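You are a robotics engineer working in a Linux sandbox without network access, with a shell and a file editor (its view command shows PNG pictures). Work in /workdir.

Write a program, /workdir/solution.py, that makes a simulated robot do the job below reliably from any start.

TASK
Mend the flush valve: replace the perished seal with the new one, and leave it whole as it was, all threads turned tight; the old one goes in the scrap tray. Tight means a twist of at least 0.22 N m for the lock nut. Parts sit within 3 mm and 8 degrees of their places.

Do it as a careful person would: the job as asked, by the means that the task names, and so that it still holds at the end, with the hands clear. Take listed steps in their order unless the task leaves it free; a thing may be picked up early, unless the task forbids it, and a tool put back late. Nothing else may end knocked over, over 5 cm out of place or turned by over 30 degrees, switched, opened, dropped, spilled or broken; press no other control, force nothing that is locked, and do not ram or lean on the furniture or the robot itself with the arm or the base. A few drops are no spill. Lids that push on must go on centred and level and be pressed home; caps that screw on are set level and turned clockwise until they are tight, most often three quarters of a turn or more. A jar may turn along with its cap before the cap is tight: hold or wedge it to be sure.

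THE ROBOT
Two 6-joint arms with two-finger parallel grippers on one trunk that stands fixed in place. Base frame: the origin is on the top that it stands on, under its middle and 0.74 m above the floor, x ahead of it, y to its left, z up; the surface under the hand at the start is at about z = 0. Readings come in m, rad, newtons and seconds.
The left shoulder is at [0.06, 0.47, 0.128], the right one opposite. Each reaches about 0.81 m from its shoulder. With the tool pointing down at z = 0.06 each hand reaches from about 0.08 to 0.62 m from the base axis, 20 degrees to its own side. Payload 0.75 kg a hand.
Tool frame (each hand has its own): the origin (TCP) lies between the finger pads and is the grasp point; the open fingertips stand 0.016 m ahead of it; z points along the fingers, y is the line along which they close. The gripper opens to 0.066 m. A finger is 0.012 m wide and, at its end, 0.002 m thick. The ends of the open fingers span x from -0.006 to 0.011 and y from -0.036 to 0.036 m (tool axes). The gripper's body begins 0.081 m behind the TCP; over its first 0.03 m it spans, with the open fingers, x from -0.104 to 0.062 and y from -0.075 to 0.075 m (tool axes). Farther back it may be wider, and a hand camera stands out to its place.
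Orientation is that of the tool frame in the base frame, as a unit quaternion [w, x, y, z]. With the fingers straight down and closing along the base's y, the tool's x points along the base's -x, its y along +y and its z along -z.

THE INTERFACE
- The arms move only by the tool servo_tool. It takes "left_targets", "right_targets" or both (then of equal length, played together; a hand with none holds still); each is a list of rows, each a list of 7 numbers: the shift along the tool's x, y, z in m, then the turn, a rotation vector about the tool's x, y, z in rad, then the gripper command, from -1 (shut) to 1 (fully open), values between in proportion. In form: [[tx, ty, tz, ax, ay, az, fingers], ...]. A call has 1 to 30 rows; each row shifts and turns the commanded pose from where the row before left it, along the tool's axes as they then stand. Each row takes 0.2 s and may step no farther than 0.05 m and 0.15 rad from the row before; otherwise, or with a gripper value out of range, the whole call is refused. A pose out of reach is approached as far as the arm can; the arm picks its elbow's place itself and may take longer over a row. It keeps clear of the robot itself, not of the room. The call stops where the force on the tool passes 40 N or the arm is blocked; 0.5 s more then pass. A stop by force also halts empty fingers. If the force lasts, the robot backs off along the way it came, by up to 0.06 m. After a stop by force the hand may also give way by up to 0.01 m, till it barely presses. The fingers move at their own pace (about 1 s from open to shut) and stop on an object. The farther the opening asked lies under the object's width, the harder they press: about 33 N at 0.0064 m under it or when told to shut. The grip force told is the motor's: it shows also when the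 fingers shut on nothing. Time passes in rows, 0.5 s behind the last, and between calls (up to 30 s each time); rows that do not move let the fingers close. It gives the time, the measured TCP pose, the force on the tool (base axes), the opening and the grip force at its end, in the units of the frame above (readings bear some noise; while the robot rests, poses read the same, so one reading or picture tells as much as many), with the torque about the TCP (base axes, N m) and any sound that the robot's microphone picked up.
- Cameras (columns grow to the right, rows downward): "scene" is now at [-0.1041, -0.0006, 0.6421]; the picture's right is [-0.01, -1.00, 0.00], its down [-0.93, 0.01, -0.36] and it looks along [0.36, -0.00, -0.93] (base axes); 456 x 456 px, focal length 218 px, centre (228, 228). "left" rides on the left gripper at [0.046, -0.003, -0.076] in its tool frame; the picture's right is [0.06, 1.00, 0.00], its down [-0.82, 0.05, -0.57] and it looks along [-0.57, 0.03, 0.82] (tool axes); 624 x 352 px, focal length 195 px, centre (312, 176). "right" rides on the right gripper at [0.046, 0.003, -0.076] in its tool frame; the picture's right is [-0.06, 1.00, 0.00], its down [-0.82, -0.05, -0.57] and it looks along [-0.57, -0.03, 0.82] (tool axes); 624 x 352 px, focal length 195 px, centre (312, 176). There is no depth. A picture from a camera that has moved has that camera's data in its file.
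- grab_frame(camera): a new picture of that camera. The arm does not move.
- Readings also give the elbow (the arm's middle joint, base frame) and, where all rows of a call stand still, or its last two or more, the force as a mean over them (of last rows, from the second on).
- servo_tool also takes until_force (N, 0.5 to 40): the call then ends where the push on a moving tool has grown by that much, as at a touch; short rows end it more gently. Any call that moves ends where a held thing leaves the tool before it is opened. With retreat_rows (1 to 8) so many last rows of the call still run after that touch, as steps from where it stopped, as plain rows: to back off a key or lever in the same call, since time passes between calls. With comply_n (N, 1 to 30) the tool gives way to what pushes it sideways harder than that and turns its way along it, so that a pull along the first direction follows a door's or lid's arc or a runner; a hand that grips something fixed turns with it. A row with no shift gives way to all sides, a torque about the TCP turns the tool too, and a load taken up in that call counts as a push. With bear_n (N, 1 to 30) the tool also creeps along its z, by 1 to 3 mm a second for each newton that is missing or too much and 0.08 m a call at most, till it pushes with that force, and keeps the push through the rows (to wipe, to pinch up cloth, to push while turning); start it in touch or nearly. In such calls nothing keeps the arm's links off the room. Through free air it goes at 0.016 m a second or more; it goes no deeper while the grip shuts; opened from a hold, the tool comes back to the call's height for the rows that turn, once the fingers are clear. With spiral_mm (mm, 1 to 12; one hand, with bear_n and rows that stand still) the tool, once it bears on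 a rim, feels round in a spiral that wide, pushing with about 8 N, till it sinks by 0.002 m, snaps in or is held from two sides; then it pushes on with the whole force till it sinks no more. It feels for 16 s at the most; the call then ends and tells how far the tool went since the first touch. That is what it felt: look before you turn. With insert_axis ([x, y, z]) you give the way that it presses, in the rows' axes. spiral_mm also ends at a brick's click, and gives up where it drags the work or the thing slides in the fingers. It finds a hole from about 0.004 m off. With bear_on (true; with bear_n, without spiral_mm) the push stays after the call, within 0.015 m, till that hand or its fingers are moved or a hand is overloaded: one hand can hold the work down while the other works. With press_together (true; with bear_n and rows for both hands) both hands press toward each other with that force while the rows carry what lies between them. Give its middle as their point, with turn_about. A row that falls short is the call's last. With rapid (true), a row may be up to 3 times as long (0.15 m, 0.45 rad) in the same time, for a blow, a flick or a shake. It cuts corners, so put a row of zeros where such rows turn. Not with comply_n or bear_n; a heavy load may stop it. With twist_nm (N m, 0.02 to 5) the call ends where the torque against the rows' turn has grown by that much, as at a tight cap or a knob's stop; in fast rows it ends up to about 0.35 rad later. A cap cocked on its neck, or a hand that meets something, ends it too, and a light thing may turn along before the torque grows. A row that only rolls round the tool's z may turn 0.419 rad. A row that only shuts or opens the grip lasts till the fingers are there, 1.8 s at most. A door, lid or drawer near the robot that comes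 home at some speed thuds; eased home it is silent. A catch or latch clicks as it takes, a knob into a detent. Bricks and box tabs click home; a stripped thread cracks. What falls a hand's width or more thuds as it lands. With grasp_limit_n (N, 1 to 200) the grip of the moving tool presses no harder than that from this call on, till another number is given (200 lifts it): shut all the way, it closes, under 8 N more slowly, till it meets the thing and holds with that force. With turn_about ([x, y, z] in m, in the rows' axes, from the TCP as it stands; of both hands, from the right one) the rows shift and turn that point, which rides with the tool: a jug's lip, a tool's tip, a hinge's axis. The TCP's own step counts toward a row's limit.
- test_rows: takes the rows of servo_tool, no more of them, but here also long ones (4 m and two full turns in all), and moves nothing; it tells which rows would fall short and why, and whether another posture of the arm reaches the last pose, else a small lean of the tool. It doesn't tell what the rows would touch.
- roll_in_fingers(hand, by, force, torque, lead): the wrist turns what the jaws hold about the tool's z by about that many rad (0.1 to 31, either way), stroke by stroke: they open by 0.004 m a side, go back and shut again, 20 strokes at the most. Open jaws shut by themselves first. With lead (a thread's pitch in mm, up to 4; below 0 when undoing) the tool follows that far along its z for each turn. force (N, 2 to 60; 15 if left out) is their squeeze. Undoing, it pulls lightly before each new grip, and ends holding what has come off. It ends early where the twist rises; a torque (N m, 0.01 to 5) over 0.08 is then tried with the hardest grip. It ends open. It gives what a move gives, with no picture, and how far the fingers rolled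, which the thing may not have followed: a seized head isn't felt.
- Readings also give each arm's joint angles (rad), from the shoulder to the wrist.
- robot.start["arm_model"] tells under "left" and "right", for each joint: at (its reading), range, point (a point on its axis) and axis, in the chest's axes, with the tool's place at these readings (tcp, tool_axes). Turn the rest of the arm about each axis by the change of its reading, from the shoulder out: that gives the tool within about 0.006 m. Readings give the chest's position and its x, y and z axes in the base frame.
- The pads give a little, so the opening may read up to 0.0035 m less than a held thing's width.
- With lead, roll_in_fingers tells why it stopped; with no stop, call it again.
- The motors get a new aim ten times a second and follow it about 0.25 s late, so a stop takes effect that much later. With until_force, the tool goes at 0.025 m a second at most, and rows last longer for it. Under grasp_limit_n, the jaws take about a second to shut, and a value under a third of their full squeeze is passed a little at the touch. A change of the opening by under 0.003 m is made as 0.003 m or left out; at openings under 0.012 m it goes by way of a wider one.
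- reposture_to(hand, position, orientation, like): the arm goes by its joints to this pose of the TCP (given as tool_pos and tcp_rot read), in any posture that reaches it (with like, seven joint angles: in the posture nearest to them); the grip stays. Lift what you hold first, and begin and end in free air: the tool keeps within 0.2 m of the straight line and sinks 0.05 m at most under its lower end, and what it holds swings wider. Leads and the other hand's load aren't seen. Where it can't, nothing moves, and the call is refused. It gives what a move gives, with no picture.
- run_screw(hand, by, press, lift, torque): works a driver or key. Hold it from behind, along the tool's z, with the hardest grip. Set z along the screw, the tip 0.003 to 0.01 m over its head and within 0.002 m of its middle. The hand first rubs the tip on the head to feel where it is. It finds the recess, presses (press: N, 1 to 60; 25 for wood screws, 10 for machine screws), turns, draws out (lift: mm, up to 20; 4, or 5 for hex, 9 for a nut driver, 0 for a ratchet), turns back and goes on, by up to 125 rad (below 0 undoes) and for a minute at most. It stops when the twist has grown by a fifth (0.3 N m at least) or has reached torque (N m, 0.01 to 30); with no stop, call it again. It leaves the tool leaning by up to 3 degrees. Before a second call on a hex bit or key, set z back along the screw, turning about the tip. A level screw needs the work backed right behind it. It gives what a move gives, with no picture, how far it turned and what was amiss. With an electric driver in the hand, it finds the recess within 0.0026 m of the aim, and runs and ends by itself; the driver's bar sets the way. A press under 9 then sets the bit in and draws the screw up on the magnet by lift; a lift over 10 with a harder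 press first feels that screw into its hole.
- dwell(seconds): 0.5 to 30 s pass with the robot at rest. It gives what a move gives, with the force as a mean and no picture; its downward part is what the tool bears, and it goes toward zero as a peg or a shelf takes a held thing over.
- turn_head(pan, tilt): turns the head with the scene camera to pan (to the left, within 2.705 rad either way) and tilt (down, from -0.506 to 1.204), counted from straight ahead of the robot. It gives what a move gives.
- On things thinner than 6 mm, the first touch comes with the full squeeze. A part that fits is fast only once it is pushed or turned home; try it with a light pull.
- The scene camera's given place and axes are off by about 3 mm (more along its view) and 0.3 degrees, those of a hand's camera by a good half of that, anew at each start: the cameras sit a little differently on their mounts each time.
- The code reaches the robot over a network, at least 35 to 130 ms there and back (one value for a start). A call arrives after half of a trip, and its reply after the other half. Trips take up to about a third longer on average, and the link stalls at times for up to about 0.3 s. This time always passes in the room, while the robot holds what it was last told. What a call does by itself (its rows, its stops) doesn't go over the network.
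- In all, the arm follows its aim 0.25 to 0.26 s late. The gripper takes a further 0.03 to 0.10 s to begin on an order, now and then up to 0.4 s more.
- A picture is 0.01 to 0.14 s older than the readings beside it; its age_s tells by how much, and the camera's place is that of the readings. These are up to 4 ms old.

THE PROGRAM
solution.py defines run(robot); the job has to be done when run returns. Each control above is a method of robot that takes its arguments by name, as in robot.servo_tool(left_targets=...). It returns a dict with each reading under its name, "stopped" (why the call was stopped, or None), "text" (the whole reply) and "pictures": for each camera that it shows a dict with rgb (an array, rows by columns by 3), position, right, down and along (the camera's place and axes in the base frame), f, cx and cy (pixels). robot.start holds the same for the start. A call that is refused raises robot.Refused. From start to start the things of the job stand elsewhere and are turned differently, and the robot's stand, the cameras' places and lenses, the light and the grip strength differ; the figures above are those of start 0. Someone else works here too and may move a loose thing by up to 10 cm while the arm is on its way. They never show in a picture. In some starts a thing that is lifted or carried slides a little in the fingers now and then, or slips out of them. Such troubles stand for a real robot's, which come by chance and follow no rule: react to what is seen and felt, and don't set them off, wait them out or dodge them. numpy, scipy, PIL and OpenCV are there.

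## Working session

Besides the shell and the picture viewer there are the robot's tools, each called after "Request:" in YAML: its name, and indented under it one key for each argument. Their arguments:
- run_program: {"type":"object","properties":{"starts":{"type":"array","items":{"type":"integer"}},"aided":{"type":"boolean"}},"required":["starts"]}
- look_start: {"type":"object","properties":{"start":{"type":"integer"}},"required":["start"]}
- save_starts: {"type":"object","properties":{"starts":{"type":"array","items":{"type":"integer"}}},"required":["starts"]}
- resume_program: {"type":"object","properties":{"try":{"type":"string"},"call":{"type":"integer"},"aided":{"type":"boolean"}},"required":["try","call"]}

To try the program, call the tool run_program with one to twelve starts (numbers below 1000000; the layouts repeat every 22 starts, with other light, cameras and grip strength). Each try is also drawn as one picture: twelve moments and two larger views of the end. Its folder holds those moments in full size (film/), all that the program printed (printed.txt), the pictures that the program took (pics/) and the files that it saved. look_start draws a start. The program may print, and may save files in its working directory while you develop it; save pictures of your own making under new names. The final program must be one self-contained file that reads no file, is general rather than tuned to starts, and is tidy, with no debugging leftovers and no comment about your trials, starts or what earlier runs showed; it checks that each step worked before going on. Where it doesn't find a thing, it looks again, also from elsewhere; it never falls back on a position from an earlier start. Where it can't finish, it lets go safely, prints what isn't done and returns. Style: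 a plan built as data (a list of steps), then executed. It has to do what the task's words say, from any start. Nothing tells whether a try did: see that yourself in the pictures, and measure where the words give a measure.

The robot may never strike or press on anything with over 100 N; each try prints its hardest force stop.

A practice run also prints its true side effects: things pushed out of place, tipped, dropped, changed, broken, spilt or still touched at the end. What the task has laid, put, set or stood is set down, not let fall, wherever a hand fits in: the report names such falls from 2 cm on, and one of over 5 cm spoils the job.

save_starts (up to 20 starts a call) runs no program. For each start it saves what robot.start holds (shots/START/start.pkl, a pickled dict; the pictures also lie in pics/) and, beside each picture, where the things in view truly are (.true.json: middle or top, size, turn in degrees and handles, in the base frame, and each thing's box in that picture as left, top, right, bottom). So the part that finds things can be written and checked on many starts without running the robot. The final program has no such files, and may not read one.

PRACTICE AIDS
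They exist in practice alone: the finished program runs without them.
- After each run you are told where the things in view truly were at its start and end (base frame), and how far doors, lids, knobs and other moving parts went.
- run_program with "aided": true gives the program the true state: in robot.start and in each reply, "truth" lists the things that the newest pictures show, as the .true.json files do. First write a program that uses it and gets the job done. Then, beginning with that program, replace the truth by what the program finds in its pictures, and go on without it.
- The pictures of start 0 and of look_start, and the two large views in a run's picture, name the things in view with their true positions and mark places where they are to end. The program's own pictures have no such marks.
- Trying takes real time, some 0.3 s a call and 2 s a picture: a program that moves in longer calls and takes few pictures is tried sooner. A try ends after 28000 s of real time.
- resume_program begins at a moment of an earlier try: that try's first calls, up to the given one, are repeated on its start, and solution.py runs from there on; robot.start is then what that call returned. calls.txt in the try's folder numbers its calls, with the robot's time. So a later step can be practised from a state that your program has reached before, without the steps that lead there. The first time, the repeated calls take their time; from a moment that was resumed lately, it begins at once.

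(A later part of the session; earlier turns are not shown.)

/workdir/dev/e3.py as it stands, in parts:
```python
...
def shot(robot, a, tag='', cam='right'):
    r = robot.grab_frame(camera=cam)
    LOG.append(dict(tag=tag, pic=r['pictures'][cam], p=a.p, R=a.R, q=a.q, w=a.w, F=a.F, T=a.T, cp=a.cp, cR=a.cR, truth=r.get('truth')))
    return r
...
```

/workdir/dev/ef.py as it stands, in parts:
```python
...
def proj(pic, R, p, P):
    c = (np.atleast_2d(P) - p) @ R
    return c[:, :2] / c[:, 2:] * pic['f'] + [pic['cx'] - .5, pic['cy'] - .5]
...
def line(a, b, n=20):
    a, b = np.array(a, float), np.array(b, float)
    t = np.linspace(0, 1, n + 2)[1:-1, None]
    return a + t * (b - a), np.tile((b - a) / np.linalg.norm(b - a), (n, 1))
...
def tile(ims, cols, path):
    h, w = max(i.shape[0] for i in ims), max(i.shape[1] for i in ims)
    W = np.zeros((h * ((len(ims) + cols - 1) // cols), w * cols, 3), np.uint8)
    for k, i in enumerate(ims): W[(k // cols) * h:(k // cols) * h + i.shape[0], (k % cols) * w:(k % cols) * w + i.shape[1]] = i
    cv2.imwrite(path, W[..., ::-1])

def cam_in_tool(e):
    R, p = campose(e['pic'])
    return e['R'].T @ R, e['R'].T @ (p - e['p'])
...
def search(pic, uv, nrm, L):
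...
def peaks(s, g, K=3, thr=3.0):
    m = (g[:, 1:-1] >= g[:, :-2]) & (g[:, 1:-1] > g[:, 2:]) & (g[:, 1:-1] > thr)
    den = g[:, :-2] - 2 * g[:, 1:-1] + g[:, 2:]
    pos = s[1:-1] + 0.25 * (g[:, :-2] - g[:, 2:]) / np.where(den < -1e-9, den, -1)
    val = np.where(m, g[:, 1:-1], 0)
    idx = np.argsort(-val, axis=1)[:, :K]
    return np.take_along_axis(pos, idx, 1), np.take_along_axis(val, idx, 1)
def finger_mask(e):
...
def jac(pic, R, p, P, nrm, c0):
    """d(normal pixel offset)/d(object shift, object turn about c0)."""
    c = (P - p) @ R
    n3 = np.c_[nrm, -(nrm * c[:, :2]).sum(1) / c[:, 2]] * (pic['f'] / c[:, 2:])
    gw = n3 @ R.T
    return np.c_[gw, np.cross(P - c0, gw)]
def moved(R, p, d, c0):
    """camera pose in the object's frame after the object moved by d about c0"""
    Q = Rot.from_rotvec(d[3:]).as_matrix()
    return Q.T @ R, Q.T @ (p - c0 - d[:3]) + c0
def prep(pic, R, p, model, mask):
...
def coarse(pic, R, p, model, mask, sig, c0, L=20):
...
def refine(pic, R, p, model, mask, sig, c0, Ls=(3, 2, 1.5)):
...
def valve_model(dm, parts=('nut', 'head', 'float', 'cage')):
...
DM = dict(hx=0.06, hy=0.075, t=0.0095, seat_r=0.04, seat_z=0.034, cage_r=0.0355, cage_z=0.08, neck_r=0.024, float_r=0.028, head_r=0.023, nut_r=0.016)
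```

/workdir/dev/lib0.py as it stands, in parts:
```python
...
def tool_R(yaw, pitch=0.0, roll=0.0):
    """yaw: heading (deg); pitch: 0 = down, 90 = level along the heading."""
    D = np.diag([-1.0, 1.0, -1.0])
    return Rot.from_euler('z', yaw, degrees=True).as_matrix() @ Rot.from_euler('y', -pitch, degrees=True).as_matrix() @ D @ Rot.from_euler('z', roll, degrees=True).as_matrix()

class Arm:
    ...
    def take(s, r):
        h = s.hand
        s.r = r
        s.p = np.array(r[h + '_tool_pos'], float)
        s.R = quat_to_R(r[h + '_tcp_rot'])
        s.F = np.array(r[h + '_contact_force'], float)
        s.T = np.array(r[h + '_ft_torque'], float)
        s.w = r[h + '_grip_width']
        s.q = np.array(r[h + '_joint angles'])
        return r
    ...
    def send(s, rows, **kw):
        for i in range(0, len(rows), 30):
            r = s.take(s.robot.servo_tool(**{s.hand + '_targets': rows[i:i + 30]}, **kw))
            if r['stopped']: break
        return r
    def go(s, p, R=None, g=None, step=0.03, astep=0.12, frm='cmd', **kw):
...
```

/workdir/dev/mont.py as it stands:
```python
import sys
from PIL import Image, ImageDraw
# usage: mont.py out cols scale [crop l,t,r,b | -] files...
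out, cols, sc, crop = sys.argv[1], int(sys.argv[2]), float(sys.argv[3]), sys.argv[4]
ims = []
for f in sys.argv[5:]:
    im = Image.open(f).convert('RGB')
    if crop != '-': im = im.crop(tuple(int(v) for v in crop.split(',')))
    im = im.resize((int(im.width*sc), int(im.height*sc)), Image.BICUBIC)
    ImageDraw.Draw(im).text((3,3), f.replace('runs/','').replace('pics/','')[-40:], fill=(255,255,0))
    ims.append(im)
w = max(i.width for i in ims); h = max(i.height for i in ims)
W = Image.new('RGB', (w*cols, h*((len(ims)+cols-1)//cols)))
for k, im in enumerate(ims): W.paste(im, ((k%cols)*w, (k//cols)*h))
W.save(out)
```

View /tmp/a.png

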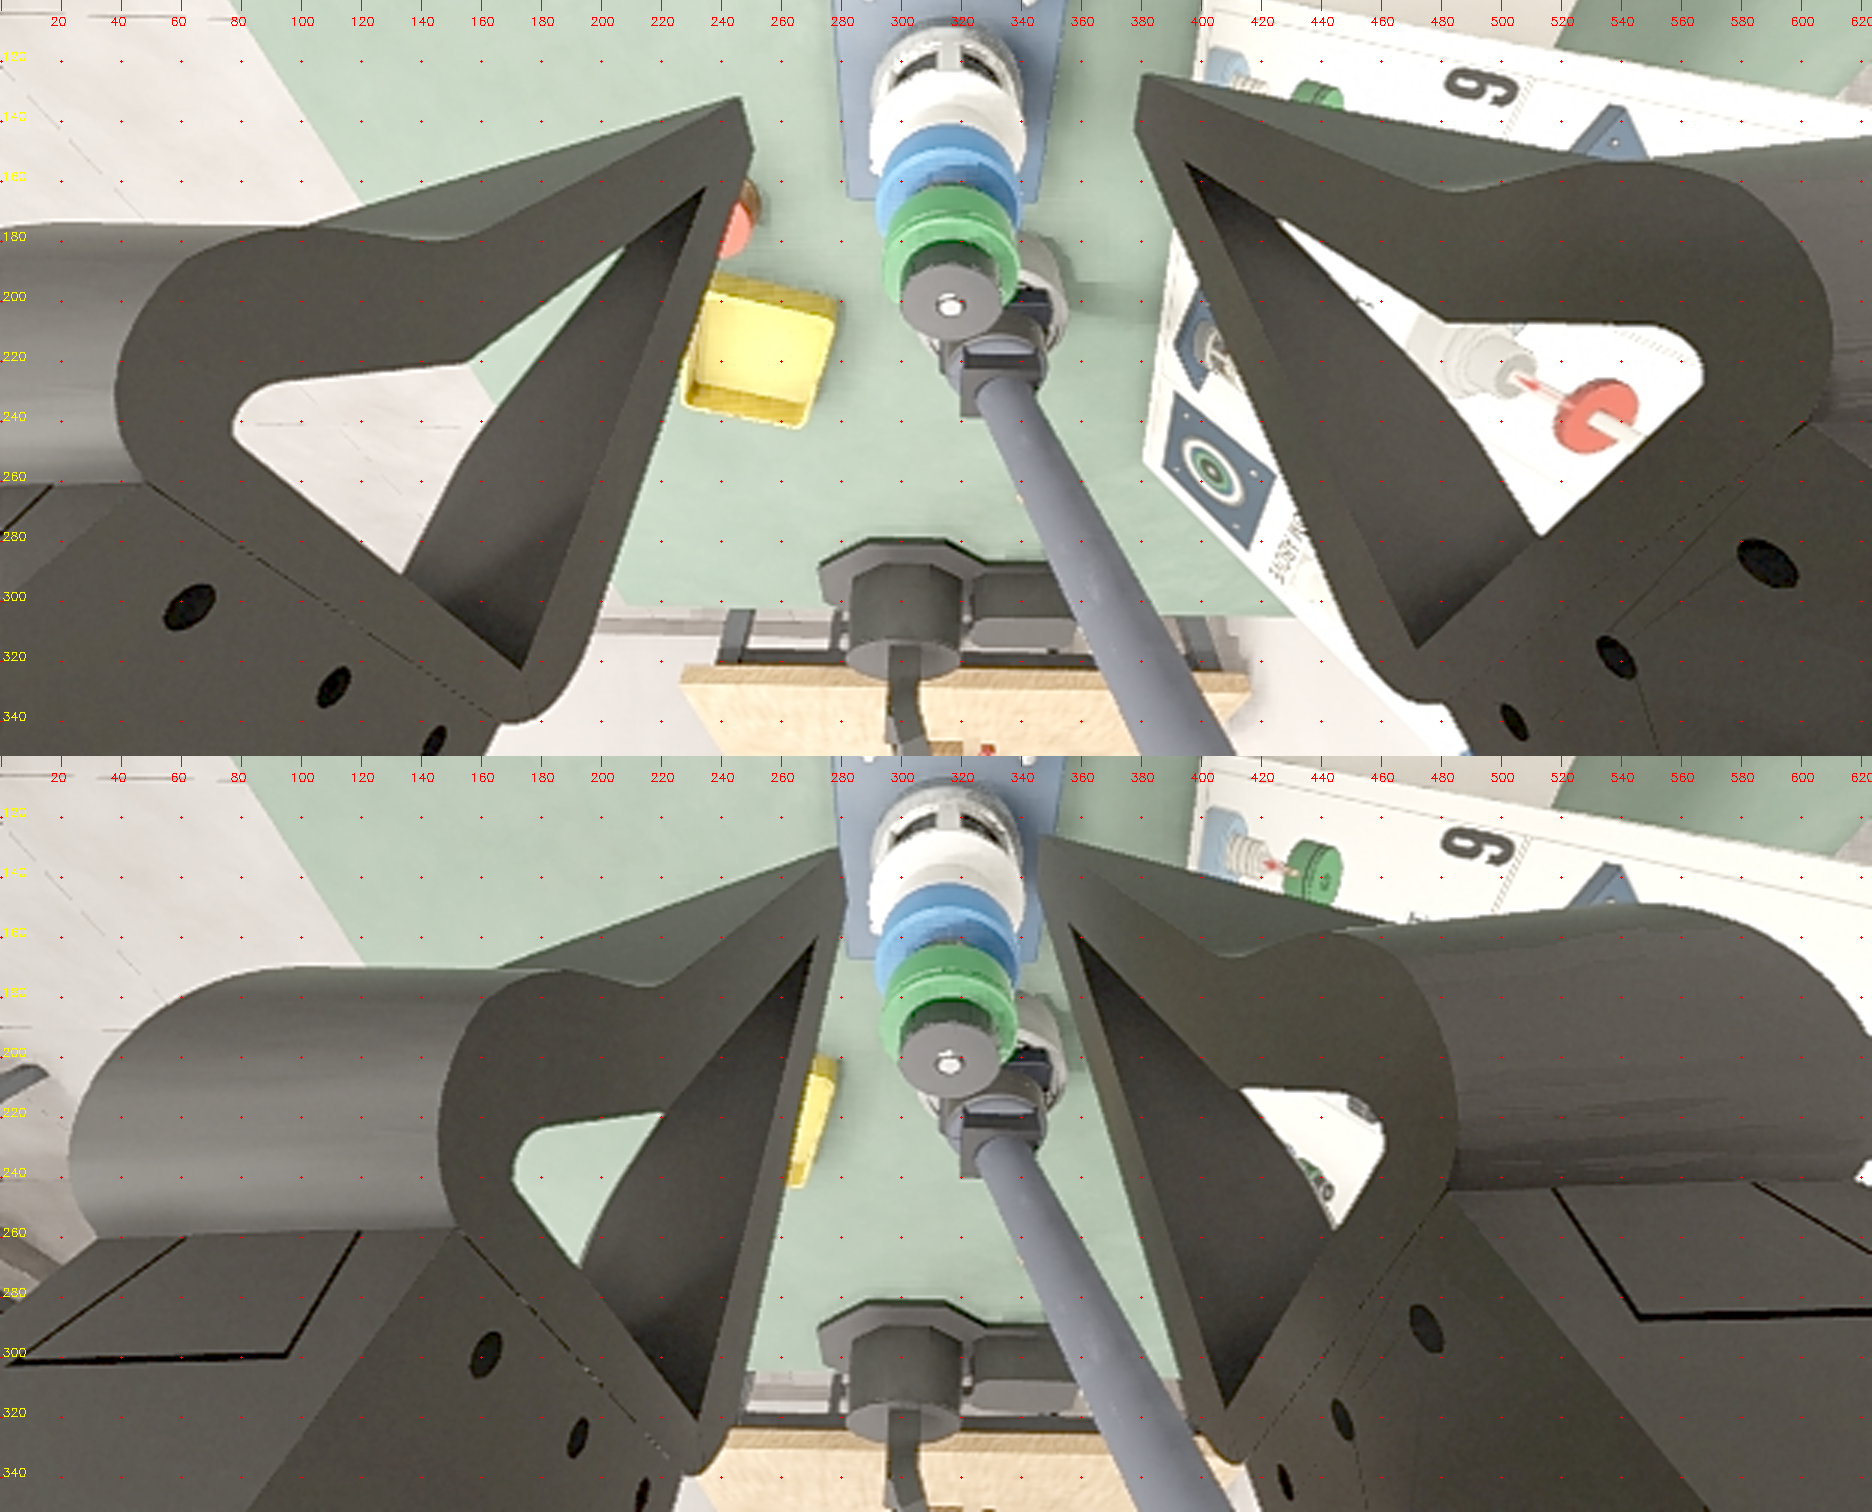

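```bash
cd /workdir; cat > dev/fingers.py <<'EOF'
import sys; sys.path.insert(0,'dev')
from ef import *
def q2R(q): return Rot.from_quat([q[1],q[2],q[3],q[0]]).as_matrix()
D=pickle.load(open('runs/005_start0/log.pkl','rb')); e=D['log'][23]; pic=e['pic']
Rc,pc=cam_in_tool(e)
pairs=dict(A=((741,97),(1142,74)),B=((754,150),(1134,130)),C=((467,362),(1444,322)),E=((521,669),(1417,648)),F=((707,186),(1185,160)),H1=((275,382),(1655,324)),H2=((238,440),(1698,392)),I=((600,625),(1345,620)),U=((303,228),(1600,162)))
px={k:np.array(v)/3+[-.33,99.67] for k,v in pairs.items()}
names=list(px)
def res(x):
    R,p=moved(Rc,pc,x[:6],np.zeros(3)); X=x[6:].reshape(-1,3); out=[x[:6]/np.array([.002]*3+[.02]*3)]
    for k,n in enumerate(names):
        out.append((proj(pic,R,p,np.array([X[k]*[1,-1,1]-[0,.033,0],X[k]+[0,.033,0]]))-px[n]).ravel()*(0.2 if n in 'IU' else 1))
    return np.concatenate(out)
x=least_squares(res,np.r_[np.zeros(6),np.tile([0,0.002,-.02],len(names))],x_scale=1e-3).x
X=dict(zip(names,x[6:].reshape(-1,3))); print(x[:6]); 
for k,v in X.items(): print(k,v*1e3)
segs=[('A','U',.05,.95),('A','B',.15,.85),('B','I',.03,.97),('C','H1',.1,.9),('H2','E',.08,.5),('F','C',.55,.93)]
S=np.array([[X[a]+t0*(X[b]-X[a]),X[a]+t1*(X[b]-X[a])] for a,b,t0,t1 in segs])
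NS=[24,8,30,12,12,10]
def fmodel(S,w):
    def model(eye):
        P=[];T=[];I=[]
        for sg in (-1,1):
            for k,(a,b) in enumerate(S):
                if w<0.06 and k not in (0,1,2): continue
                m=np.array([1,sg,1]); o=np.array([0,w/2,0]); n=NS[k]
                t=np.linspace(0,1,n)
                if k==0 and w<0.06: t=t*0.6
                P.append((a+t[:,None]*(b-a)+o)*m); T.append(np.tile((b-a)*m/np.linalg.norm(b-a),(n,1))); I.append(np.c_[np.full(n,k),np.full(n,sg),t])
        return np.vstack(P),np.vstack(T),np.vstack(I)
    return model
views=[]
for s in range(40):
    st=pickle.load(open(f'shots/{s}/start.pkl','rb'))
    for h in ('right','left'):
        e=dict(pic=st['pictures'][h],R=q2R(st[h+'_tcp_rot']),p=np.array(st[h+'_tool_pos']),w=st[h+'_grip_width'])
        views.append(dict(key=(s,h),e=e))
for s in (0,10,12):
    D=pickle.load(open(f'runs/005_start{s}/log.pkl','rb'))
    for k in (23,24,25,26): views.append(dict(key=(s,'right'),e=D['log'][k]))
nom={}
for v in views: nom.setdefault(v['key'],cam_in_tool(v['e']))
nomask=np.zeros((352,624),bool); sig=np.array([.002]*3+[.02]*3); c0=np.array([.046,0,-.076])
pose={}
for v in views:
    if v['key'] in pose: continue
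    R,p=coarse(v['e']['pic'],*nom[v['key']],fmodel(S,v['e']['w']),nomask,sig,c0)
    pose[v['key']]=refine(v['e']['pic'],R,p,fmodel(S,v['e']['w']),nomask,sig*2,c0)[:2]
keys=list(pose)
for it in range(4):
    n=6*len(keys)+S.size; H=np.zeros((n,n)); b=np.zeros(n); rr=[]
    for v in views:
        pic=v['e']['pic']; R,p=pose[v['key']]
        P,uv,nrm,ids=prep(pic,R,p,fmodel(S,v['e']['w']),nomask)
        s,g,_=search(pic,uv,nrm,3); pos,val=peaks(s,g,1); r=pos[:,0]; w=np.minimum(val[:,0]/10,1)*np.maximum(1-(r/2.5)**2,0)**2/.3**2
        rr.append(r[w>1])
        Jp=jac(pic,R,p,P,nrm,c0); J=np.zeros((len(P),n)); k=keys.index(v['key']); J[:,6*k:6*k+6]=Jp
        for i,(sk,sg,t) in enumerate(ids):
            o=6*len(keys)+6*int(sk); gw=Jp[i,:3]*[1,sg,1]; J[i,o:o+3]=gw*(1-t); J[i,o+3:o+6]=gw*t
        H+=J.T@(J*w[:,None]); b+=J.T@(w*r)
    dev=[]
    for k,key in enumerate(keys):
        (R,p),(R0,p0)=pose[key],nom[key]
        d=np.r_[p0-p,Rot.from_matrix(R0@R.T).as_rotvec()]; dev.append(d)
        H[6*k:6*k+6,6*k:6*k+6]+=np.diag(1/sig**2); b[6*k:6*k+6]-=d/sig**2
    H[6*len(keys):,6*len(keys):]+=np.eye(S.size)/.003**2
    d=np.linalg.solve(H,b)
    for k,key in enumerate(keys): pose[key]=moved(*pose[key],d[6*k:6*k+6],c0)
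    S=S+d[6*len(keys):].reshape(S.shape); dev=np.array(dev)*([1e3]*3+[57.3]*3)
    print(it,'rms',np.concatenate(rr).std(),'dev mean',dev.mean(0).round(2),'std',dev.std(0).round(2),'max',abs(dev).max(0).round(2))
print((S*1e3).round(2).reshape(-1,6)); np.save('dev/fingers.npy',S)
for s in (0,10,12): print(s,dev[keys.index((s,'right'))].round(2))
for h in ('right','left'):
    print(h,np.mean([pose[k][1] for k in keys if k[1]==h],0),np.std([pose[k][1] for k in keys if k[1]==h],0),np.std([nom[k][1] for k in keys if k[1]==h],0),Rot.from_matrix([nom[k][0] for k in keys if k[1]==h]).mean().as_rotvec())
EOF
python3 dev/fingers.py
```

```text
[ 0.      0.      0.     -0.0028  0.     -0.0012]
A [-29.8068  37.3057 119.3372]
B [-46.7379  34.5303 110.9544]
C [-29.4906  53.9962  -3.3551]
E [-80.0363  49.5659 -34.1702]
F [-48.5046  45.503   90.478 ]
H1 [-14.5937  63.8198 -19.8361]
H2 [-14.0002  57.7237 -30.8384]
I [-168.384    88.4453    5.4068]
U [  7.2409  50.411  -12.9904]
0 rms 0.6253261909828477 dev mean [-4.69 -0.58  0.13 -0.07  0.02 -0.1 ] std [2.92 2.78 3.98 1.01 0.42 1.16] max [10.74  8.01 10.35  2.28  1.28  2.  ]
1 rms 0.5979829627006531 dev mean [-0.16 -0.52  0.03 -0.05 -0.3  -0.09] std [2.93 2.59 4.   0.96 0.3  1.09] max [ 6.93  6.65 10.43  2.32  1.3   1.82]
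2 rms 0.535164641140378 dev mean [ 0.11 -0.33 -0.07 -0.02 -0.07 -0.05] std [3.   2.69 3.93 0.47 0.25 0.52] max [ 7.25  6.76 10.29  1.6   1.    1.11]
3 rms 0.46602097283049665 dev mean [ 0.08 -0.17 -0.07  0.   -0.02 -0.02] std [2.96 3.39 3.88 0.31 0.24 0.29] max [7.   6.55 9.98 1.21 0.99 0.86]
[[ -35.95   52.94  112.45   -4.3    73.85   -6.12]
 [ -38.82   40.36  127.5   -53.39   39.63  125.68]
 [ -60.23   40.07  123.08 -111.43   51.76  -44.85]
 [ -31.59   54.88   -6.07  -17.61   56.45  -20.83]
 [ -19.75   57.99  -30.37  -47.87   57.18  -30.73]
 [ -38.89   45.15   37.47  -35.61   54.27    2.02]]
0 [ 4.45  1.48  0.44  0.56 -0.03  0.51]
10 [ 3.86  0.96 -3.08  0.41 -0.05  0.34]
12 [ 1.11 -3.3  -0.37  0.81 -0.3   0.77]
right [ 0.0462  0.0059 -0.0768] [0.003  0.0022 0.0036] [0.0005 0.0006 0.0002] [-0.4687 -0.498   1.574 ]
left [ 0.0465 -0.0057 -0.0756] [0.0028 0.0019 0.004 ] [0.0008 0.0007 0.0001] [-0.49   -0.4619  1.4591]
```

```bash
cd /workdir; python3 - <<'EOF'
s=open('dev/fingers.py').read()
s=s.replace("names=list(px)","names=list(px)\npx2={k:np.array(v)/3+[-.33,99.67] for k,v in dict(A=((839,92),(1040,81)),B=((848,149),(1038,141)),E=((698,663),(1227,652)),F=((817,180),(1071,169)),H1=((540,372),(1345,337)),H2=((515,424),(1384,394)),I=((733,620),(1190,620))).items()}")
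s=s.replace("    return np.concatenate(out)\nx=","        if n in px2: out.append((proj(pic,R,p,np.array([X[k]*[1,-1,1]-[0,.0165,0],X[k]+[0,.0165,0]]))-px2[n]).ravel()*(0.2 if n in 'IU' else 1))\n    i=names.index\n    a,b=X[i('F')],X[i('E')]; nn=np.cross(b-a,X[i('H1')]-a); out.append([1e3*(X[i('C')]-a)@nn/np.linalg.norm(nn),1e2*(X[i('U')][0]-0.012)])\n    return np.concatenate(out)\nx=")
s=s.replace("for it in range(4):","for it in range(8):")
open('dev/fingers.py','w').write(s)
EOF
python3 dev/fingers.py
```

```text
/workdir/dev/fingers.py:16: RuntimeWarning: invalid value encountered in scalar divide
  a,b=X[i('F')],X[i('E')]; nn=np.cross(b-a,X[i('H1')]-a); out.append([1e3*(X[i('C')]-a)@nn/np.linalg.norm(nn),1e2*(X[i('U')][0]-0.012)])
Traceback (most recent call last):
  File "/workdir/dev/fingers.py", line 18, in <module>
    x=least_squares(res,np.r_[np.zeros(6),np.tile([0,0.002,-.02],len(names))],x_scale=1e-3).x
      ~~~~~~~~~~~~~^^^^^^^^^^^^^^^^^^^^^^^^^^^^^^^^^^^^^^^^^^^^^^^^^^^^^^^^^^^^^^^^^^^^^^^^
ValueError: Residuals are not finite in the initial point.
```

```bash
cd /workdir; sed -i 's/np.tile(\[0,0.002,-.02\],len(names))\]/np.tile([0,0.002,-.02],len(names))+np.random.default_rng(0).normal(0,.002,3*len(names))]/' dev/fingers.py; python3 dev/fingers.py
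```

```text
[ 0.0002  0.0021 -0.     -0.0013 -0.0006  0.001 ]
A [10.6266  0.0361 15.2688]
B [ 0.6977 -0.0558 14.5114]
C [ 12.5415   5.8783 -43.9976]
E [-15.1799   7.2586 -55.9904]
F [ 3.8108  2.2202 -1.8111]
H1 [ 21.4956   6.642  -53.5261]
H2 [ 19.4057   7.8749 -55.9893]
I [-28.8715   9.7144 -47.8091]
U [ 17.1513  28.879  -29.3785]
0 rms 0.40551329712223233 dev mean [-2.06 -0.12  0.24  0.    0.03 -0.03] std [1.58 1.09 1.8  0.15 0.19 0.16] max [5.63 3.03 4.65 0.42 0.42 0.36]
1 rms 0.3253972480250098 dev mean [-0.05 -0.1  -0.02  0.01 -0.02 -0.03] std [1.65 1.19 1.88 0.13 0.19 0.13] max [3.84 2.95 4.64 0.38 0.46 0.39]
2 rms 0.28706655253885205 dev mean [ 0.01 -0.11 -0.01  0.01 -0.   -0.03] std [1.62 1.16 1.86 0.12 0.17 0.12] max [3.7  2.86 4.58 0.35 0.4  0.38]
3 rms 0.2917121125024159 dev mean [-0.   -0.12 -0.    0.   -0.   -0.03] std [1.63 1.16 1.86 0.13 0.17 0.13] max [3.72 2.86 4.61 0.36 0.4  0.39]
4 rms 0.2939395900577817 dev mean [-0.   -0.12 -0.    0.   -0.   -0.03] std [1.63 1.17 1.86 0.13 0.17 0.13] max [3.72 2.86 4.61 0.36 0.4  0.39]
5 rms 0.2949198767984343 dev mean [ 0.   -0.12 -0.    0.    0.   -0.03] std [1.63 1.16 1.86 0.13 0.17 0.13] max [3.72 2.85 4.61 0.37 0.41 0.39]
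6 rms 0.2978362462923437 dev mean [-0.   -0.12 -0.    0.   -0.   -0.03] std [1.63 1.16 1.86 0.13 0.17 0.13] max [3.72 2.84 4.62 0.37 0.4  0.39]
7 rms 0.2956270554608627 dev mean [ 0.   -0.12 -0.    0.    0.   -0.03] std [1.63 1.16 1.86 0.13 0.17 0.13] max [3.73 2.85 4.62 0.36 0.4  0.39]
[[  8.37   3.11  13.81  17.41  22.13 -30.51]
 [  9.08   0.15  15.73   2.1    0.01  15.52]
 [ -2.17   0.22  13.55 -24.49   6.31 -47.93]
 [ 12.27   8.26 -45.89  19.29   9.42 -53.59]
 [ 16.62   9.1  -55.04   2.11   8.53 -55.34]
 [  6.8    4.07 -25.52   8.1    8.52 -41.64]]
0 [ 2.19  0.82  0.16  0.06  0.24 -0.04]
10 [ 2.08  0.66 -1.55 -0.06  0.12 -0.24]
12 [ 0.44 -1.62 -0.21  0.1   0.   -0.11]
right [ 0.0463  0.003  -0.0766] [0.0014 0.001  0.0017] [0.0005 0.0006 0.0002] [-0.4687 -0.498   1.574 ]
left [ 0.0465 -0.0029 -0.076 ] [0.0015 0.0008 0.0019] [0.0008 0.0007 0.0001] [-0.49   -0.4619  1.4591]
```

```bash
cd /workdir; cat > dev/lib1.py <<'EOF'
FING = np.array([[8.37,3.11,13.81,17.41,22.13,-30.51],[9.08,0.15,15.73,2.1,0.01,15.52],[-2.17,0.22,13.55,-24.49,6.31,-47.93],[12.27,8.26,-45.89,19.29,9.42,-53.59],[16.62,9.1,-55.04,2.11,8.53,-55.34],[6.8,4.07,-25.52,8.1,8.52,-41.64]]).reshape(-1,2,3)/1e3
def fmodel(w):
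    def model(eye):
        E=[line(*((seg+[0,w/2,0])*[1,sg,1]),n) for sg in (-1,1) for seg,n in zip(FING,[24,8,30,12,12,10])]
        P=np.vstack([e[0] for e in E]); return P,np.vstack([e[1] for e in E]),np.zeros(len(P))
    return model
Z=np.array([0,0,1.])
LOG=[]
class Hand(Arm):
    verbose=False
    def init(s):
        s.dp=np.zeros(3); s.dR=np.eye(3)
        e=dict(pic=s.robot.start['pictures'][s.hand],R=s.R,p=s.p,w=s.w)
        R0,p0=cam_in_tool(e); sig=np.array([.002]*3+[.003]*3); m=np.zeros((352,624),bool)
        R,p=coarse(e['pic'],R0,p0,fmodel(s.w),m,sig,p0)
        s.Rc,s.pc,I=refine(e['pic'],R,p,fmodel(s.w),m,sig,p0)
        print('mount',s.pc,(abs(I['r'])<1).mean())
    def shot(s,tag='',cam=None):
        cam=cam or s.hand
        r=s.robot.grab_frame(camera=cam)
        e=dict(tag=tag,pic=r['pictures'][cam],p=s.p,R=s.R,q=s.q,w=s.w,F=s.F,T=s.T,cp=s.cp,cR=s.cR,truth=r.get('truth'),Rc=s.Rc,pc=s.pc,dp=s.dp,dR=s.dR,cam=cam)
        LOG.append(dict(e,pic=dict(e['pic']))); return e
    def truth(s,e,*names):
        for t in e['truth'] or []:
            if t['name'] in names and 'centre' in t: print('   TRUE',t['name'],t['centre'],'yaw',t['yaw'],'tilt',t['tilt'],t['foot_top_z'],t['size'])
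    def true(s): return s.p+s.dp, s.dR@s.R
    def fix(s,V,parts,tag=''):
        e=s.shot(tag); pt,Rt=s.true()
        R0,p0=Rt@s.Rc,pt+Rt@s.pc-V; m=valve_model(DM,parts); mask=finger_mask(e)
        sig=np.array([.005,.005,.005,.03,.03,.03]); c0=pt-V
        R,p=coarse(e['pic'],R0,p0,m,mask,sig,c0)
        R,p,I=refine(e['pic'],R,p,m,mask,sig*2,c0)
        Rt=R@s.Rc.T; pt=p-Rt@s.pc+V
        s.dp,s.dR=pt-s.p,Rt@s.R.T
        print('fix',tag,'dp',(s.dp*1e3).round(1),'dR',Rot.from_matrix(s.dR).as_rotvec(degrees=True).round(2),'in %.2f'%(abs(I['r'])<1).mean(),'tcp',((pt-V)*1e3).round(1))
        return e
    def sync(s): s.cp,s.cR=s.p.copy(),s.R.copy()
    def to(s,p,R,g=None,fine=0,tol=0.0005,**kw):
        p,R=np.array(p)-s.dp,s.dR.T@R
        s.go(p,R,g,**kw)
        errs=[]
        for k in range(fine):
            ep,er=p-s.p,Rot.from_matrix(R@s.R.T).as_rotvec(); errs.append((np.r_[ep*1e3,er*57.3]).round(1))
            if np.linalg.norm(ep)<tol and np.linalg.norm(er)<0.008: break
            s.go(s.cp+ep,Rot.from_rotvec(er).as_matrix()@s.cR)
        if fine: print('  fine',*errs)
    def grip(s,g,**kw):
        s.g=g; r=s.send([[0,0,0,0,0,0,g]],**kw); print('grip',s.w,r[s.hand+'_grip_force'],s.F,r['stopped']); return r
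    def tell(s,tag):
        pt,Rt=s.true(); print(tag,'t=%.0f'%s.r['time_s'],'tcp',((pt-s.V)*1e3).round(1),'z',Rt[:,2].round(3),'F',s.F,'T',s.T,'w',s.w,'gf',s.r[s.hand+'_grip_force'],s.r['stopped'])
def extra(r):
    import re
    print('\n'.join(l for l in r['text'].split('\n') if not re.match(r'(left_|right_|chest|head pan|time_s|right joints|left joints)',l)), [k for k in r if not k.startswith(('left_','right_','chest'))])
def save(): pickle.dump(LOG,open('log.pkl','wb'))
EOF
cat > dev/e4.py <<'EOF'
def run(robot):
    a = Hand(robot, 'right'); a.init()
    T = {t['name']: t for t in robot.start['truth']}
    a.V = V = np.array(T['lock nut']['centre']) * [1, 1, 0]
    S = np.array([0.06, -0.47, 0]); hd = np.degrees(np.arctan2(*(V - S)[[1, 0]]))
    a.go([0.2, -0.3, 0.33], tool_R(45))
    D = tool_R(hd); ALL=('nut','head','float','cage')
    a.to(V + .25*Z, D, fine=4); a.fix(V, ALL)
    a.to(V + .22*Z, D, fine=4); a.fix(V, ALL)
    a.to(V + .191*Z, D, g=0.4, fine=4); e=a.fix(V, ALL); a.tell('at nut')
    a.grip(-1); a.tell('gripped'); e=a.shot('gripped')
    for k in range(4):
        r = a.take(robot.roll_in_fingers(hand='right', by=-6.28, force=20, lead=-2)); extra(r); a.tell('rolled')
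        e = a.shot('rolled'); a.truth(e, 'lock nut', 'valve head')
        if r['right_grip_force'] > 5: break
    save()
EOF
cat dev/lib0.py dev/ef.py dev/lib1.py dev/e4.py > solution.py
```

```text
(no output)
```

Request:
run_program:
  starts: [0]
  aided: true

```text
start 0: the program ran to its end; ended at 279 s after 29 calls; force stops 0; side effects: none; picture: runs/006_start0/film.png
truly, at the start (base frame, m): new seal middle [0.182, -0.066, 0.026], turned 61.0 degrees; valve cage middle [0.035, -0.15, 0.074], turned 90.0 degrees; half-flush float middle [0.035, -0.15, 0.126], turned 90.0 degrees; valve head middle [0.035, -0.15, 0.163], turned 90.0 degrees; lock nut middle [0.035, -0.15, 0.18], turned 90.0 degrees; scrap tray top [0.173, 0.067, 0.003], turned 74.0 degrees; seal peg middle [0.182, -0.066, 0.018], turned 61.0 degrees; flush valve stand middle [0.035, -0.15, 0.094], turned 90.0 degrees; filter mat middle [0.23, -0.57, 0.008], turned 93.0 degrees
truly, at the end (base frame, m): new seal middle [0.182, -0.066, 0.026], turned 61.0 degrees; valve cage middle [0.031, -0.154, 0.074], turned 96.0 degrees; half-flush float middle [0.03, -0.154, 0.126], turned 96.0 degrees; valve head middle [0.031, -0.153, 0.163], turned 103.0 degrees; lock nut middle [0.031, -0.153, 0.18], turned 106.0 degrees; scrap tray top [0.173, 0.067, 0.003], turned 74.0 degrees; flush valve stand middle [0.031, -0.153, 0.094], turned 96.0 degrees; seal peg middle [0.182, -0.066, 0.018], turned 61.0 degrees; flush valve leaflet middle [-0.223, -0.011, 0.133], turned 99.0 degrees; scrap tray middle [0.173, 0.067, 0.014], turned 74.0 degrees
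 [ -2.6   2.6 247.4]
  fine [-0.6 -0.5  2.9  0.4  0.6  0.2] [-0.  -0.4  3.3  0.6  0.4 -0.2] [ 0.7  0.8  0.4  0.1  0.1 -0.2] [ 0.6  0.9  0.2  0.1  0.  -0.2]
fix  dp [-2.8  1.4 -2.1] dR [ 0.16  0.38 -0.88] in 0.96 tcp [ -0.1  -0.8 220.3]
  fine [-1.2  0.8 -2.  -0.2  0.4 -0.1] [-1.2 -0.2  1.  -0.2  0.4 -0.1] [-0.1  1.2  2.8  0.7  0.2 -0.1] [ 0.6  1.1  2.7  0.8 -0.   0.1]
fix  dp [-2.6  1.5 -2.1] dR [ 0.19  0.43 -0.74] in 0.95 tcp [ -1.2  -0.  189.2]
at nut t=16 tcp [ -1.2  -0.  189.2] z [-0.004 -0.008 -1.   ] F [-0.5 -2.2 -3.6] T [ 0.01 -0.05 -0.06] w 0.0459 gf 0.1 None
grip 0.0306 32.8 [-0.7  0.5 -0.2] None
gripped t=17 tcp [ -0.2   0.9 189.2] z [-0.002 -0.002 -1.   ] F [-0.7  0.5 -0.2] T [-0.17 -0.18 -0.04] w 0.0306 gf 32.8 None
fingers rolled: -1.292
strokes: 4 ['stopped', 'text', 'time_s', 'head pan, tilt', 'fingers rolled', 'strokes', 'truth', 'pictures']
rolled t=85 tcp [ -7.3   7.3 188. ] z [ 0.001  0.02  -1.   ] F [ 0.7 -0.1  1.5] T [-0.05  0.06 -0.04] w 0.066 gf 0.1 None
   TRUE valve head [0.031, -0.153, 0.163] yaw 104.0 tilt 0 [0.153, 0.173] [0.046, 0.046, 0.02]
   TRUE lock nut [0.031, -0.153, 0.18] yaw 106.0 tilt 0 [0.173, 0.187] [0.032, 0.032, 0.014]
fingers rolled: -0.052
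strokes: 3 ['stopped', 'text', 'time_s', 'head pan, tilt', 'fingers rolled', 'strokes', 'truth', 'pictures']
rolled t=151 tcp [ -5.9   8.1 180.5] z [ 0.027  0.003 -1.   ] F [0.6 2.1 2. ] T [-0.09  0.05 -0.06] w 0.066 gf 0.1 None
   TRUE valve head [0.031, -0.153, 0.163] yaw 104.0 tilt 0 [0.153, 0.173] [0.046, 0.046, 0.02]
   TRUE lock nut [0.031, -0.153, 0.18] yaw 106.0 tilt 0 [0.173, 0.187] [0.032, 0.032, 0.014]
fingers rolled: -0.052
strokes: 3 ['stopped', 'text', 'time_s', 'head pan, tilt', 'fingers rolled', 'strokes', 'truth', 'pictures']
rolled t=215 tcp [ -6.9   9.6 173.2] z [ 0.048 -0.009 -0.999] F [0.  1.  2.2] T [0.04 0.   0.03] w 0.066 gf 0.1 None
   TRUE valve head [0.031, -0.153, 0.163] yaw 103.0 tilt 0 [0.153, 0.173] [0.046, 0.046, 0.02]
   TRUE lock nut [0.031, -0.153, 0.18] yaw 106.0 tilt 0 [0.173, 0.187] [0.032, 0.032, 0.014]
fingers rolled: -0.052
strokes: 3 ['stopped', 'text', 'time_s', 'head pan, tilt', 'fingers rolled', 'strokes', 'truth', 'pictures']
rolled t=278 tcp [ -6.5   9.3 161.8] z [ 0.07  -0.038 -0.997] F [ 0.6 -0.1  2. ] T [ 0.    0.04 -0.11] w 0.066 gf 0.1 None
   TRUE valve head [0.031, -0.153, 0.163] yaw 103.0 tilt 0 [0.153, 0.173] [0.046, 0.046, 0.02]
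   TRUE lock nut [0.031, -0.153, 0.18] yaw 106.0 tilt 0 [0.173, 0.187] [0.032, 0.032, 0.014]
```

```bash
cd /workdir; cat $(ls -d runs/* | tail -1)/printed.txt
```

```text
mount [ 0.0446  0.0016 -0.0763] 0.9791666666666666
  fine [-2.1  4.4  3.3  0.8  0.7  0.9] [-1.2 -0.9  1.2 -0.   0.5  0. ] [ 1.5 -1.3 -0.8  0.  -0.3 -0.6] [ 1.5 -2.9 -0.6 -0.4 -0.3 -0.5]
fix  dp [-2.5  1.5 -2.1] dR [ 0.25  0.49 -0.92] in 0.97 tcp [ -2.6   2.6 247.4]
  fine [-0.6 -0.5  2.9  0.4  0.6  0.2] [-0.  -0.4  3.3  0.6  0.4 -0.2] [ 0.7  0.8  0.4  0.1  0.1 -0.2] [ 0.6  0.9  0.2  0.1  0.  -0.2]
fix  dp [-2.8  1.4 -2.1] dR [ 0.16  0.38 -0.88] in 0.96 tcp [ -0.1  -0.8 220.3]
  fine [-1.2  0.8 -2.  -0.2  0.4 -0.1] [-1.2 -0.2  1.  -0.2  0.4 -0.1] [-0.1  1.2  2.8  0.7  0.2 -0.1] [ 0.6  1.1  2.7  0.8 -0.   0.1]
fix  dp [-2.6  1.5 -2.1] dR [ 0.19  0.43 -0.74] in 0.95 tcp [ -1.2  -0.  189.2]
at nut t=16 tcp [ -1.2  -0.  189.2] z [-0.004 -0.008 -1.   ] F [-0.5 -2.2 -3.6] T [ 0.01 -0.05 -0.06] w 0.0459 gf 0.1 None
grip 0.0306 32.8 [-0.7  0.5 -0.2] None
gripped t=17 tcp [ -0.2   0.9 189.2] z [-0.002 -0.002 -1.   ] F [-0.7  0.5 -0.2] T [-0.17 -0.18 -0.04] w 0.0306 gf 32.8 None
fingers rolled: -1.292
strokes: 4 ['stopped', 'text', 'time_s', 'head pan, tilt', 'fingers rolled', 'strokes', 'truth', 'pictures']
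rolled t=85 tcp [ -7.3   7.3 188. ] z [ 0.001  0.02  -1.   ] F [ 0.7 -0.1  1.5] T [-0.05  0.06 -0.04] w 0.066 gf 0.1 None
   TRUE valve head [0.031, -0.153, 0.163] yaw 104.0 tilt 0 [0.153, 0.173] [0.046, 0.046, 0.02]
   TRUE lock nut [0.031, -0.153, 0.18] yaw 106.0 tilt 0 [0.173, 0.187] [0.032, 0.032, 0.014]
fingers rolled: -0.052
strokes: 3 ['stopped', 'text', 'time_s', 'head pan, tilt', 'fingers rolled', 'strokes', 'truth', 'pictures']
rolled t=151 tcp [ -5.9   8.1 180.5] z [ 0.027  0.003 -1.   ] F [0.6 2.1 2. ] T [-0.09  0.05 -0.06] w 0.066 gf 0.1 None
   TRUE valve head [0.031, -0.153, 0.163] yaw 104.0 tilt 0 [0.153, 0.173] [0.046, 0.046, 0.02]
   TRUE lock nut [0.031, -0.153, 0.18] yaw 106.0 tilt 0 [0.173, 0.187] [0.032, 0.032, 0.014]
fingers rolled: -0.052
strokes: 3 ['stopped', 'text', 'time_s', 'head pan, tilt', 'fingers rolled', 'strokes', 'truth', 'pictures']
rolled t=215 tcp [ -6.9   9.6 173.2] z [ 0.048 -0.009 -0.999] F [0.  1.  2.2] T [0.04 0.   0.03] w 0.066 gf 0.1 None
   TRUE valve head [0.031, -0.153, 0.163] yaw 103.0 tilt 0 [0.153, 0.173] [0.046, 0.046, 0.02]
   TRUE lock nut [0.031, -0.153, 0.18] yaw 106.0 tilt 0 [0.173, 0.187] [0.032, 0.032, 0.014]
fingers rolled: -0.052
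strokes: 3 ['stopped', 'text', 'time_s', 'head pan, tilt', 'fingers rolled', 'strokes', 'truth', 'pictures']
rolled t=278 tcp [ -6.5   9.3 161.8] z [ 0.07  -0.038 -0.997] F [ 0.6 -0.1  2. ] T [ 0.    0.04 -0.11] w 0.066 gf 0.1 None
   TRUE valve head [0.031, -0.153, 0.163] yaw 103.0 tilt 0 [0.153, 0.173] [0.046, 0.046, 0.02]
   TRUE lock nut [0.031, -0.153, 0.18] yaw 106.0 tilt 0 [0.173, 0.187] [0.032, 0.032, 0.014]
```

```bash
cd /workdir; P=runs/006_start0/pics; python3 dev/mont.py /tmp/a.png 3 2 160,0,470,300 $(ls $P/*_right.png | tail -n +4 | head -6); cat runs/006_start0/calls.txt | tail -12
```

```text
18 16.0 s servo_tool
19 16.0 s grab_frame
20 17.1 s servo_tool
21 17.1 s grab_frame
22 85.0 s roll_in_fingers
23 85.0 s grab_frame
24 150.9 s roll_in_fingers
25 150.9 s grab_frame
26 214.7 s roll_in_fingers
27 214.7 s grab_frame
28 278.5 s roll_in_fingers
29 278.5 s grab_frame
```

View /tmp/a.png

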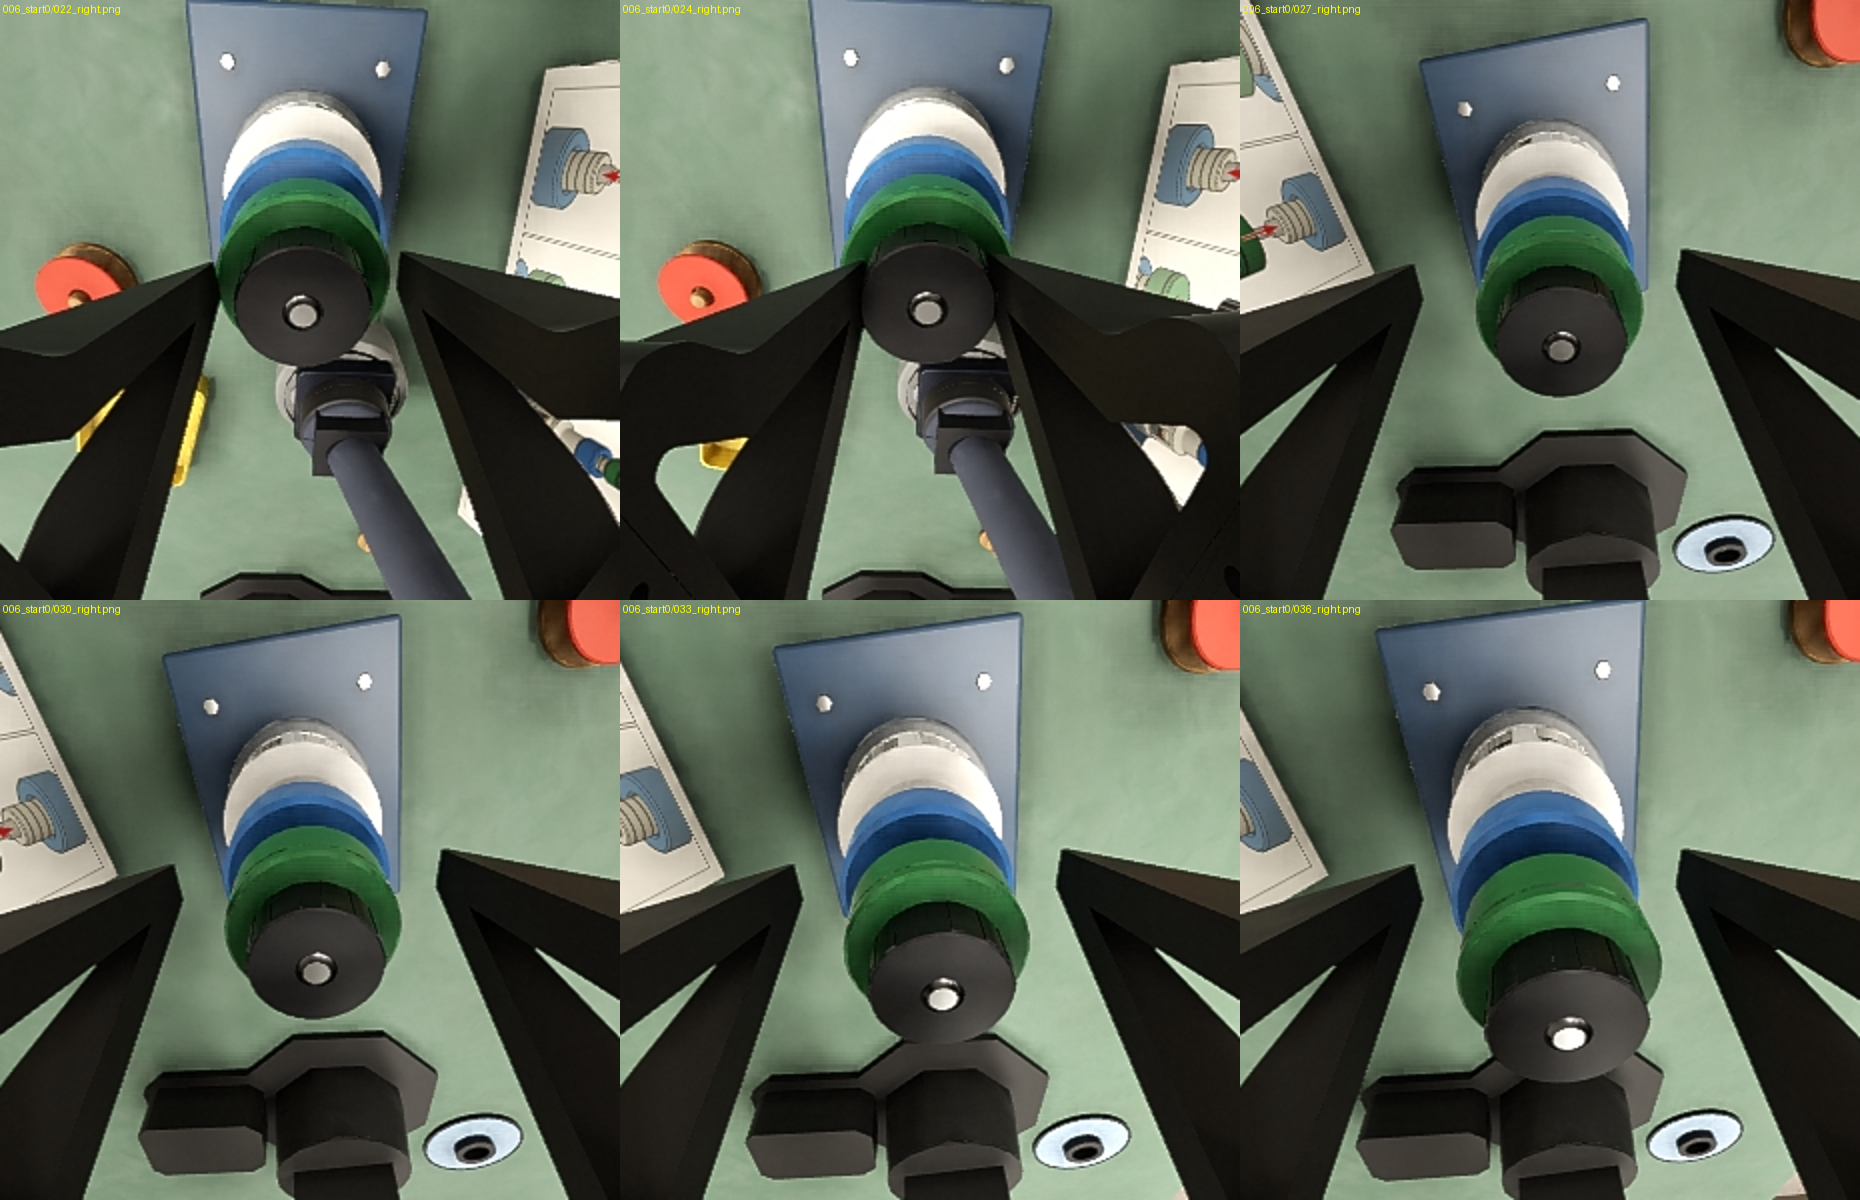

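```bash
cd /workdir; cat > dev/e4.py <<'EOF'
def brief(e,*names):
    return ' | '.join('%s %s y%d t%d'%(t['name'][-5:],(np.array(t['centre'])*1e3).astype(int),t['yaw'],t['tilt']) for n in names for t in e['truth'] if t['name']==n and 'centre' in t)
def run(robot):
    a = Hand(robot, 'right'); a.init()
    T = {t['name']: t for t in robot.start['truth']}
    a.V = V = np.array(T['lock nut']['centre']) * [1, 1, 0]
    S = np.array([0.06, -0.47, 0]); hd = np.degrees(np.arctan2(*(V - S)[[1, 0]]))
    a.go([0.2, -0.3, 0.33], tool_R(45))
    D = tool_R(hd-60); ALL=('nut','head','float','cage')
    a.to(V + .22*Z, D); a.fix(V, ALL)
    a.to(V + .191*Z, D, g=0.4, fine=2); e=a.fix(V, ALL); a.tell('at nut')
    for stroke in range(4):
        a.grip(-1)
        ang=0
        for d in ([.05]*6+[.1]*2+[.4]*4 if stroke==0 else [.7]*3):
            ang+=d
            a.go(a.cp, Rot.from_rotvec([0,0,d]).as_matrix()@a.cR)
            e=a.shot('turn'); print('%.2f'%ang,'q7 %.3f'%a.q[6],'F',a.F,'T',a.T,'w',a.w,((a.true()[0]-V)*1e3).round(1),brief(e,'lock nut','valve head','flush valve stand'))
        a.grip(0.4)
        a.go(a.cp, Rot.from_rotvec([0,0,-ang]).as_matrix()@a.cR)
        e=a.shot('back'); print(brief(e,'lock nut','valve head','flush valve stand'))
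    save()
EOF
cat dev/lib0.py dev/ef.py dev/lib1.py dev/e4.py > solution.py
```

```text
(no output)
```

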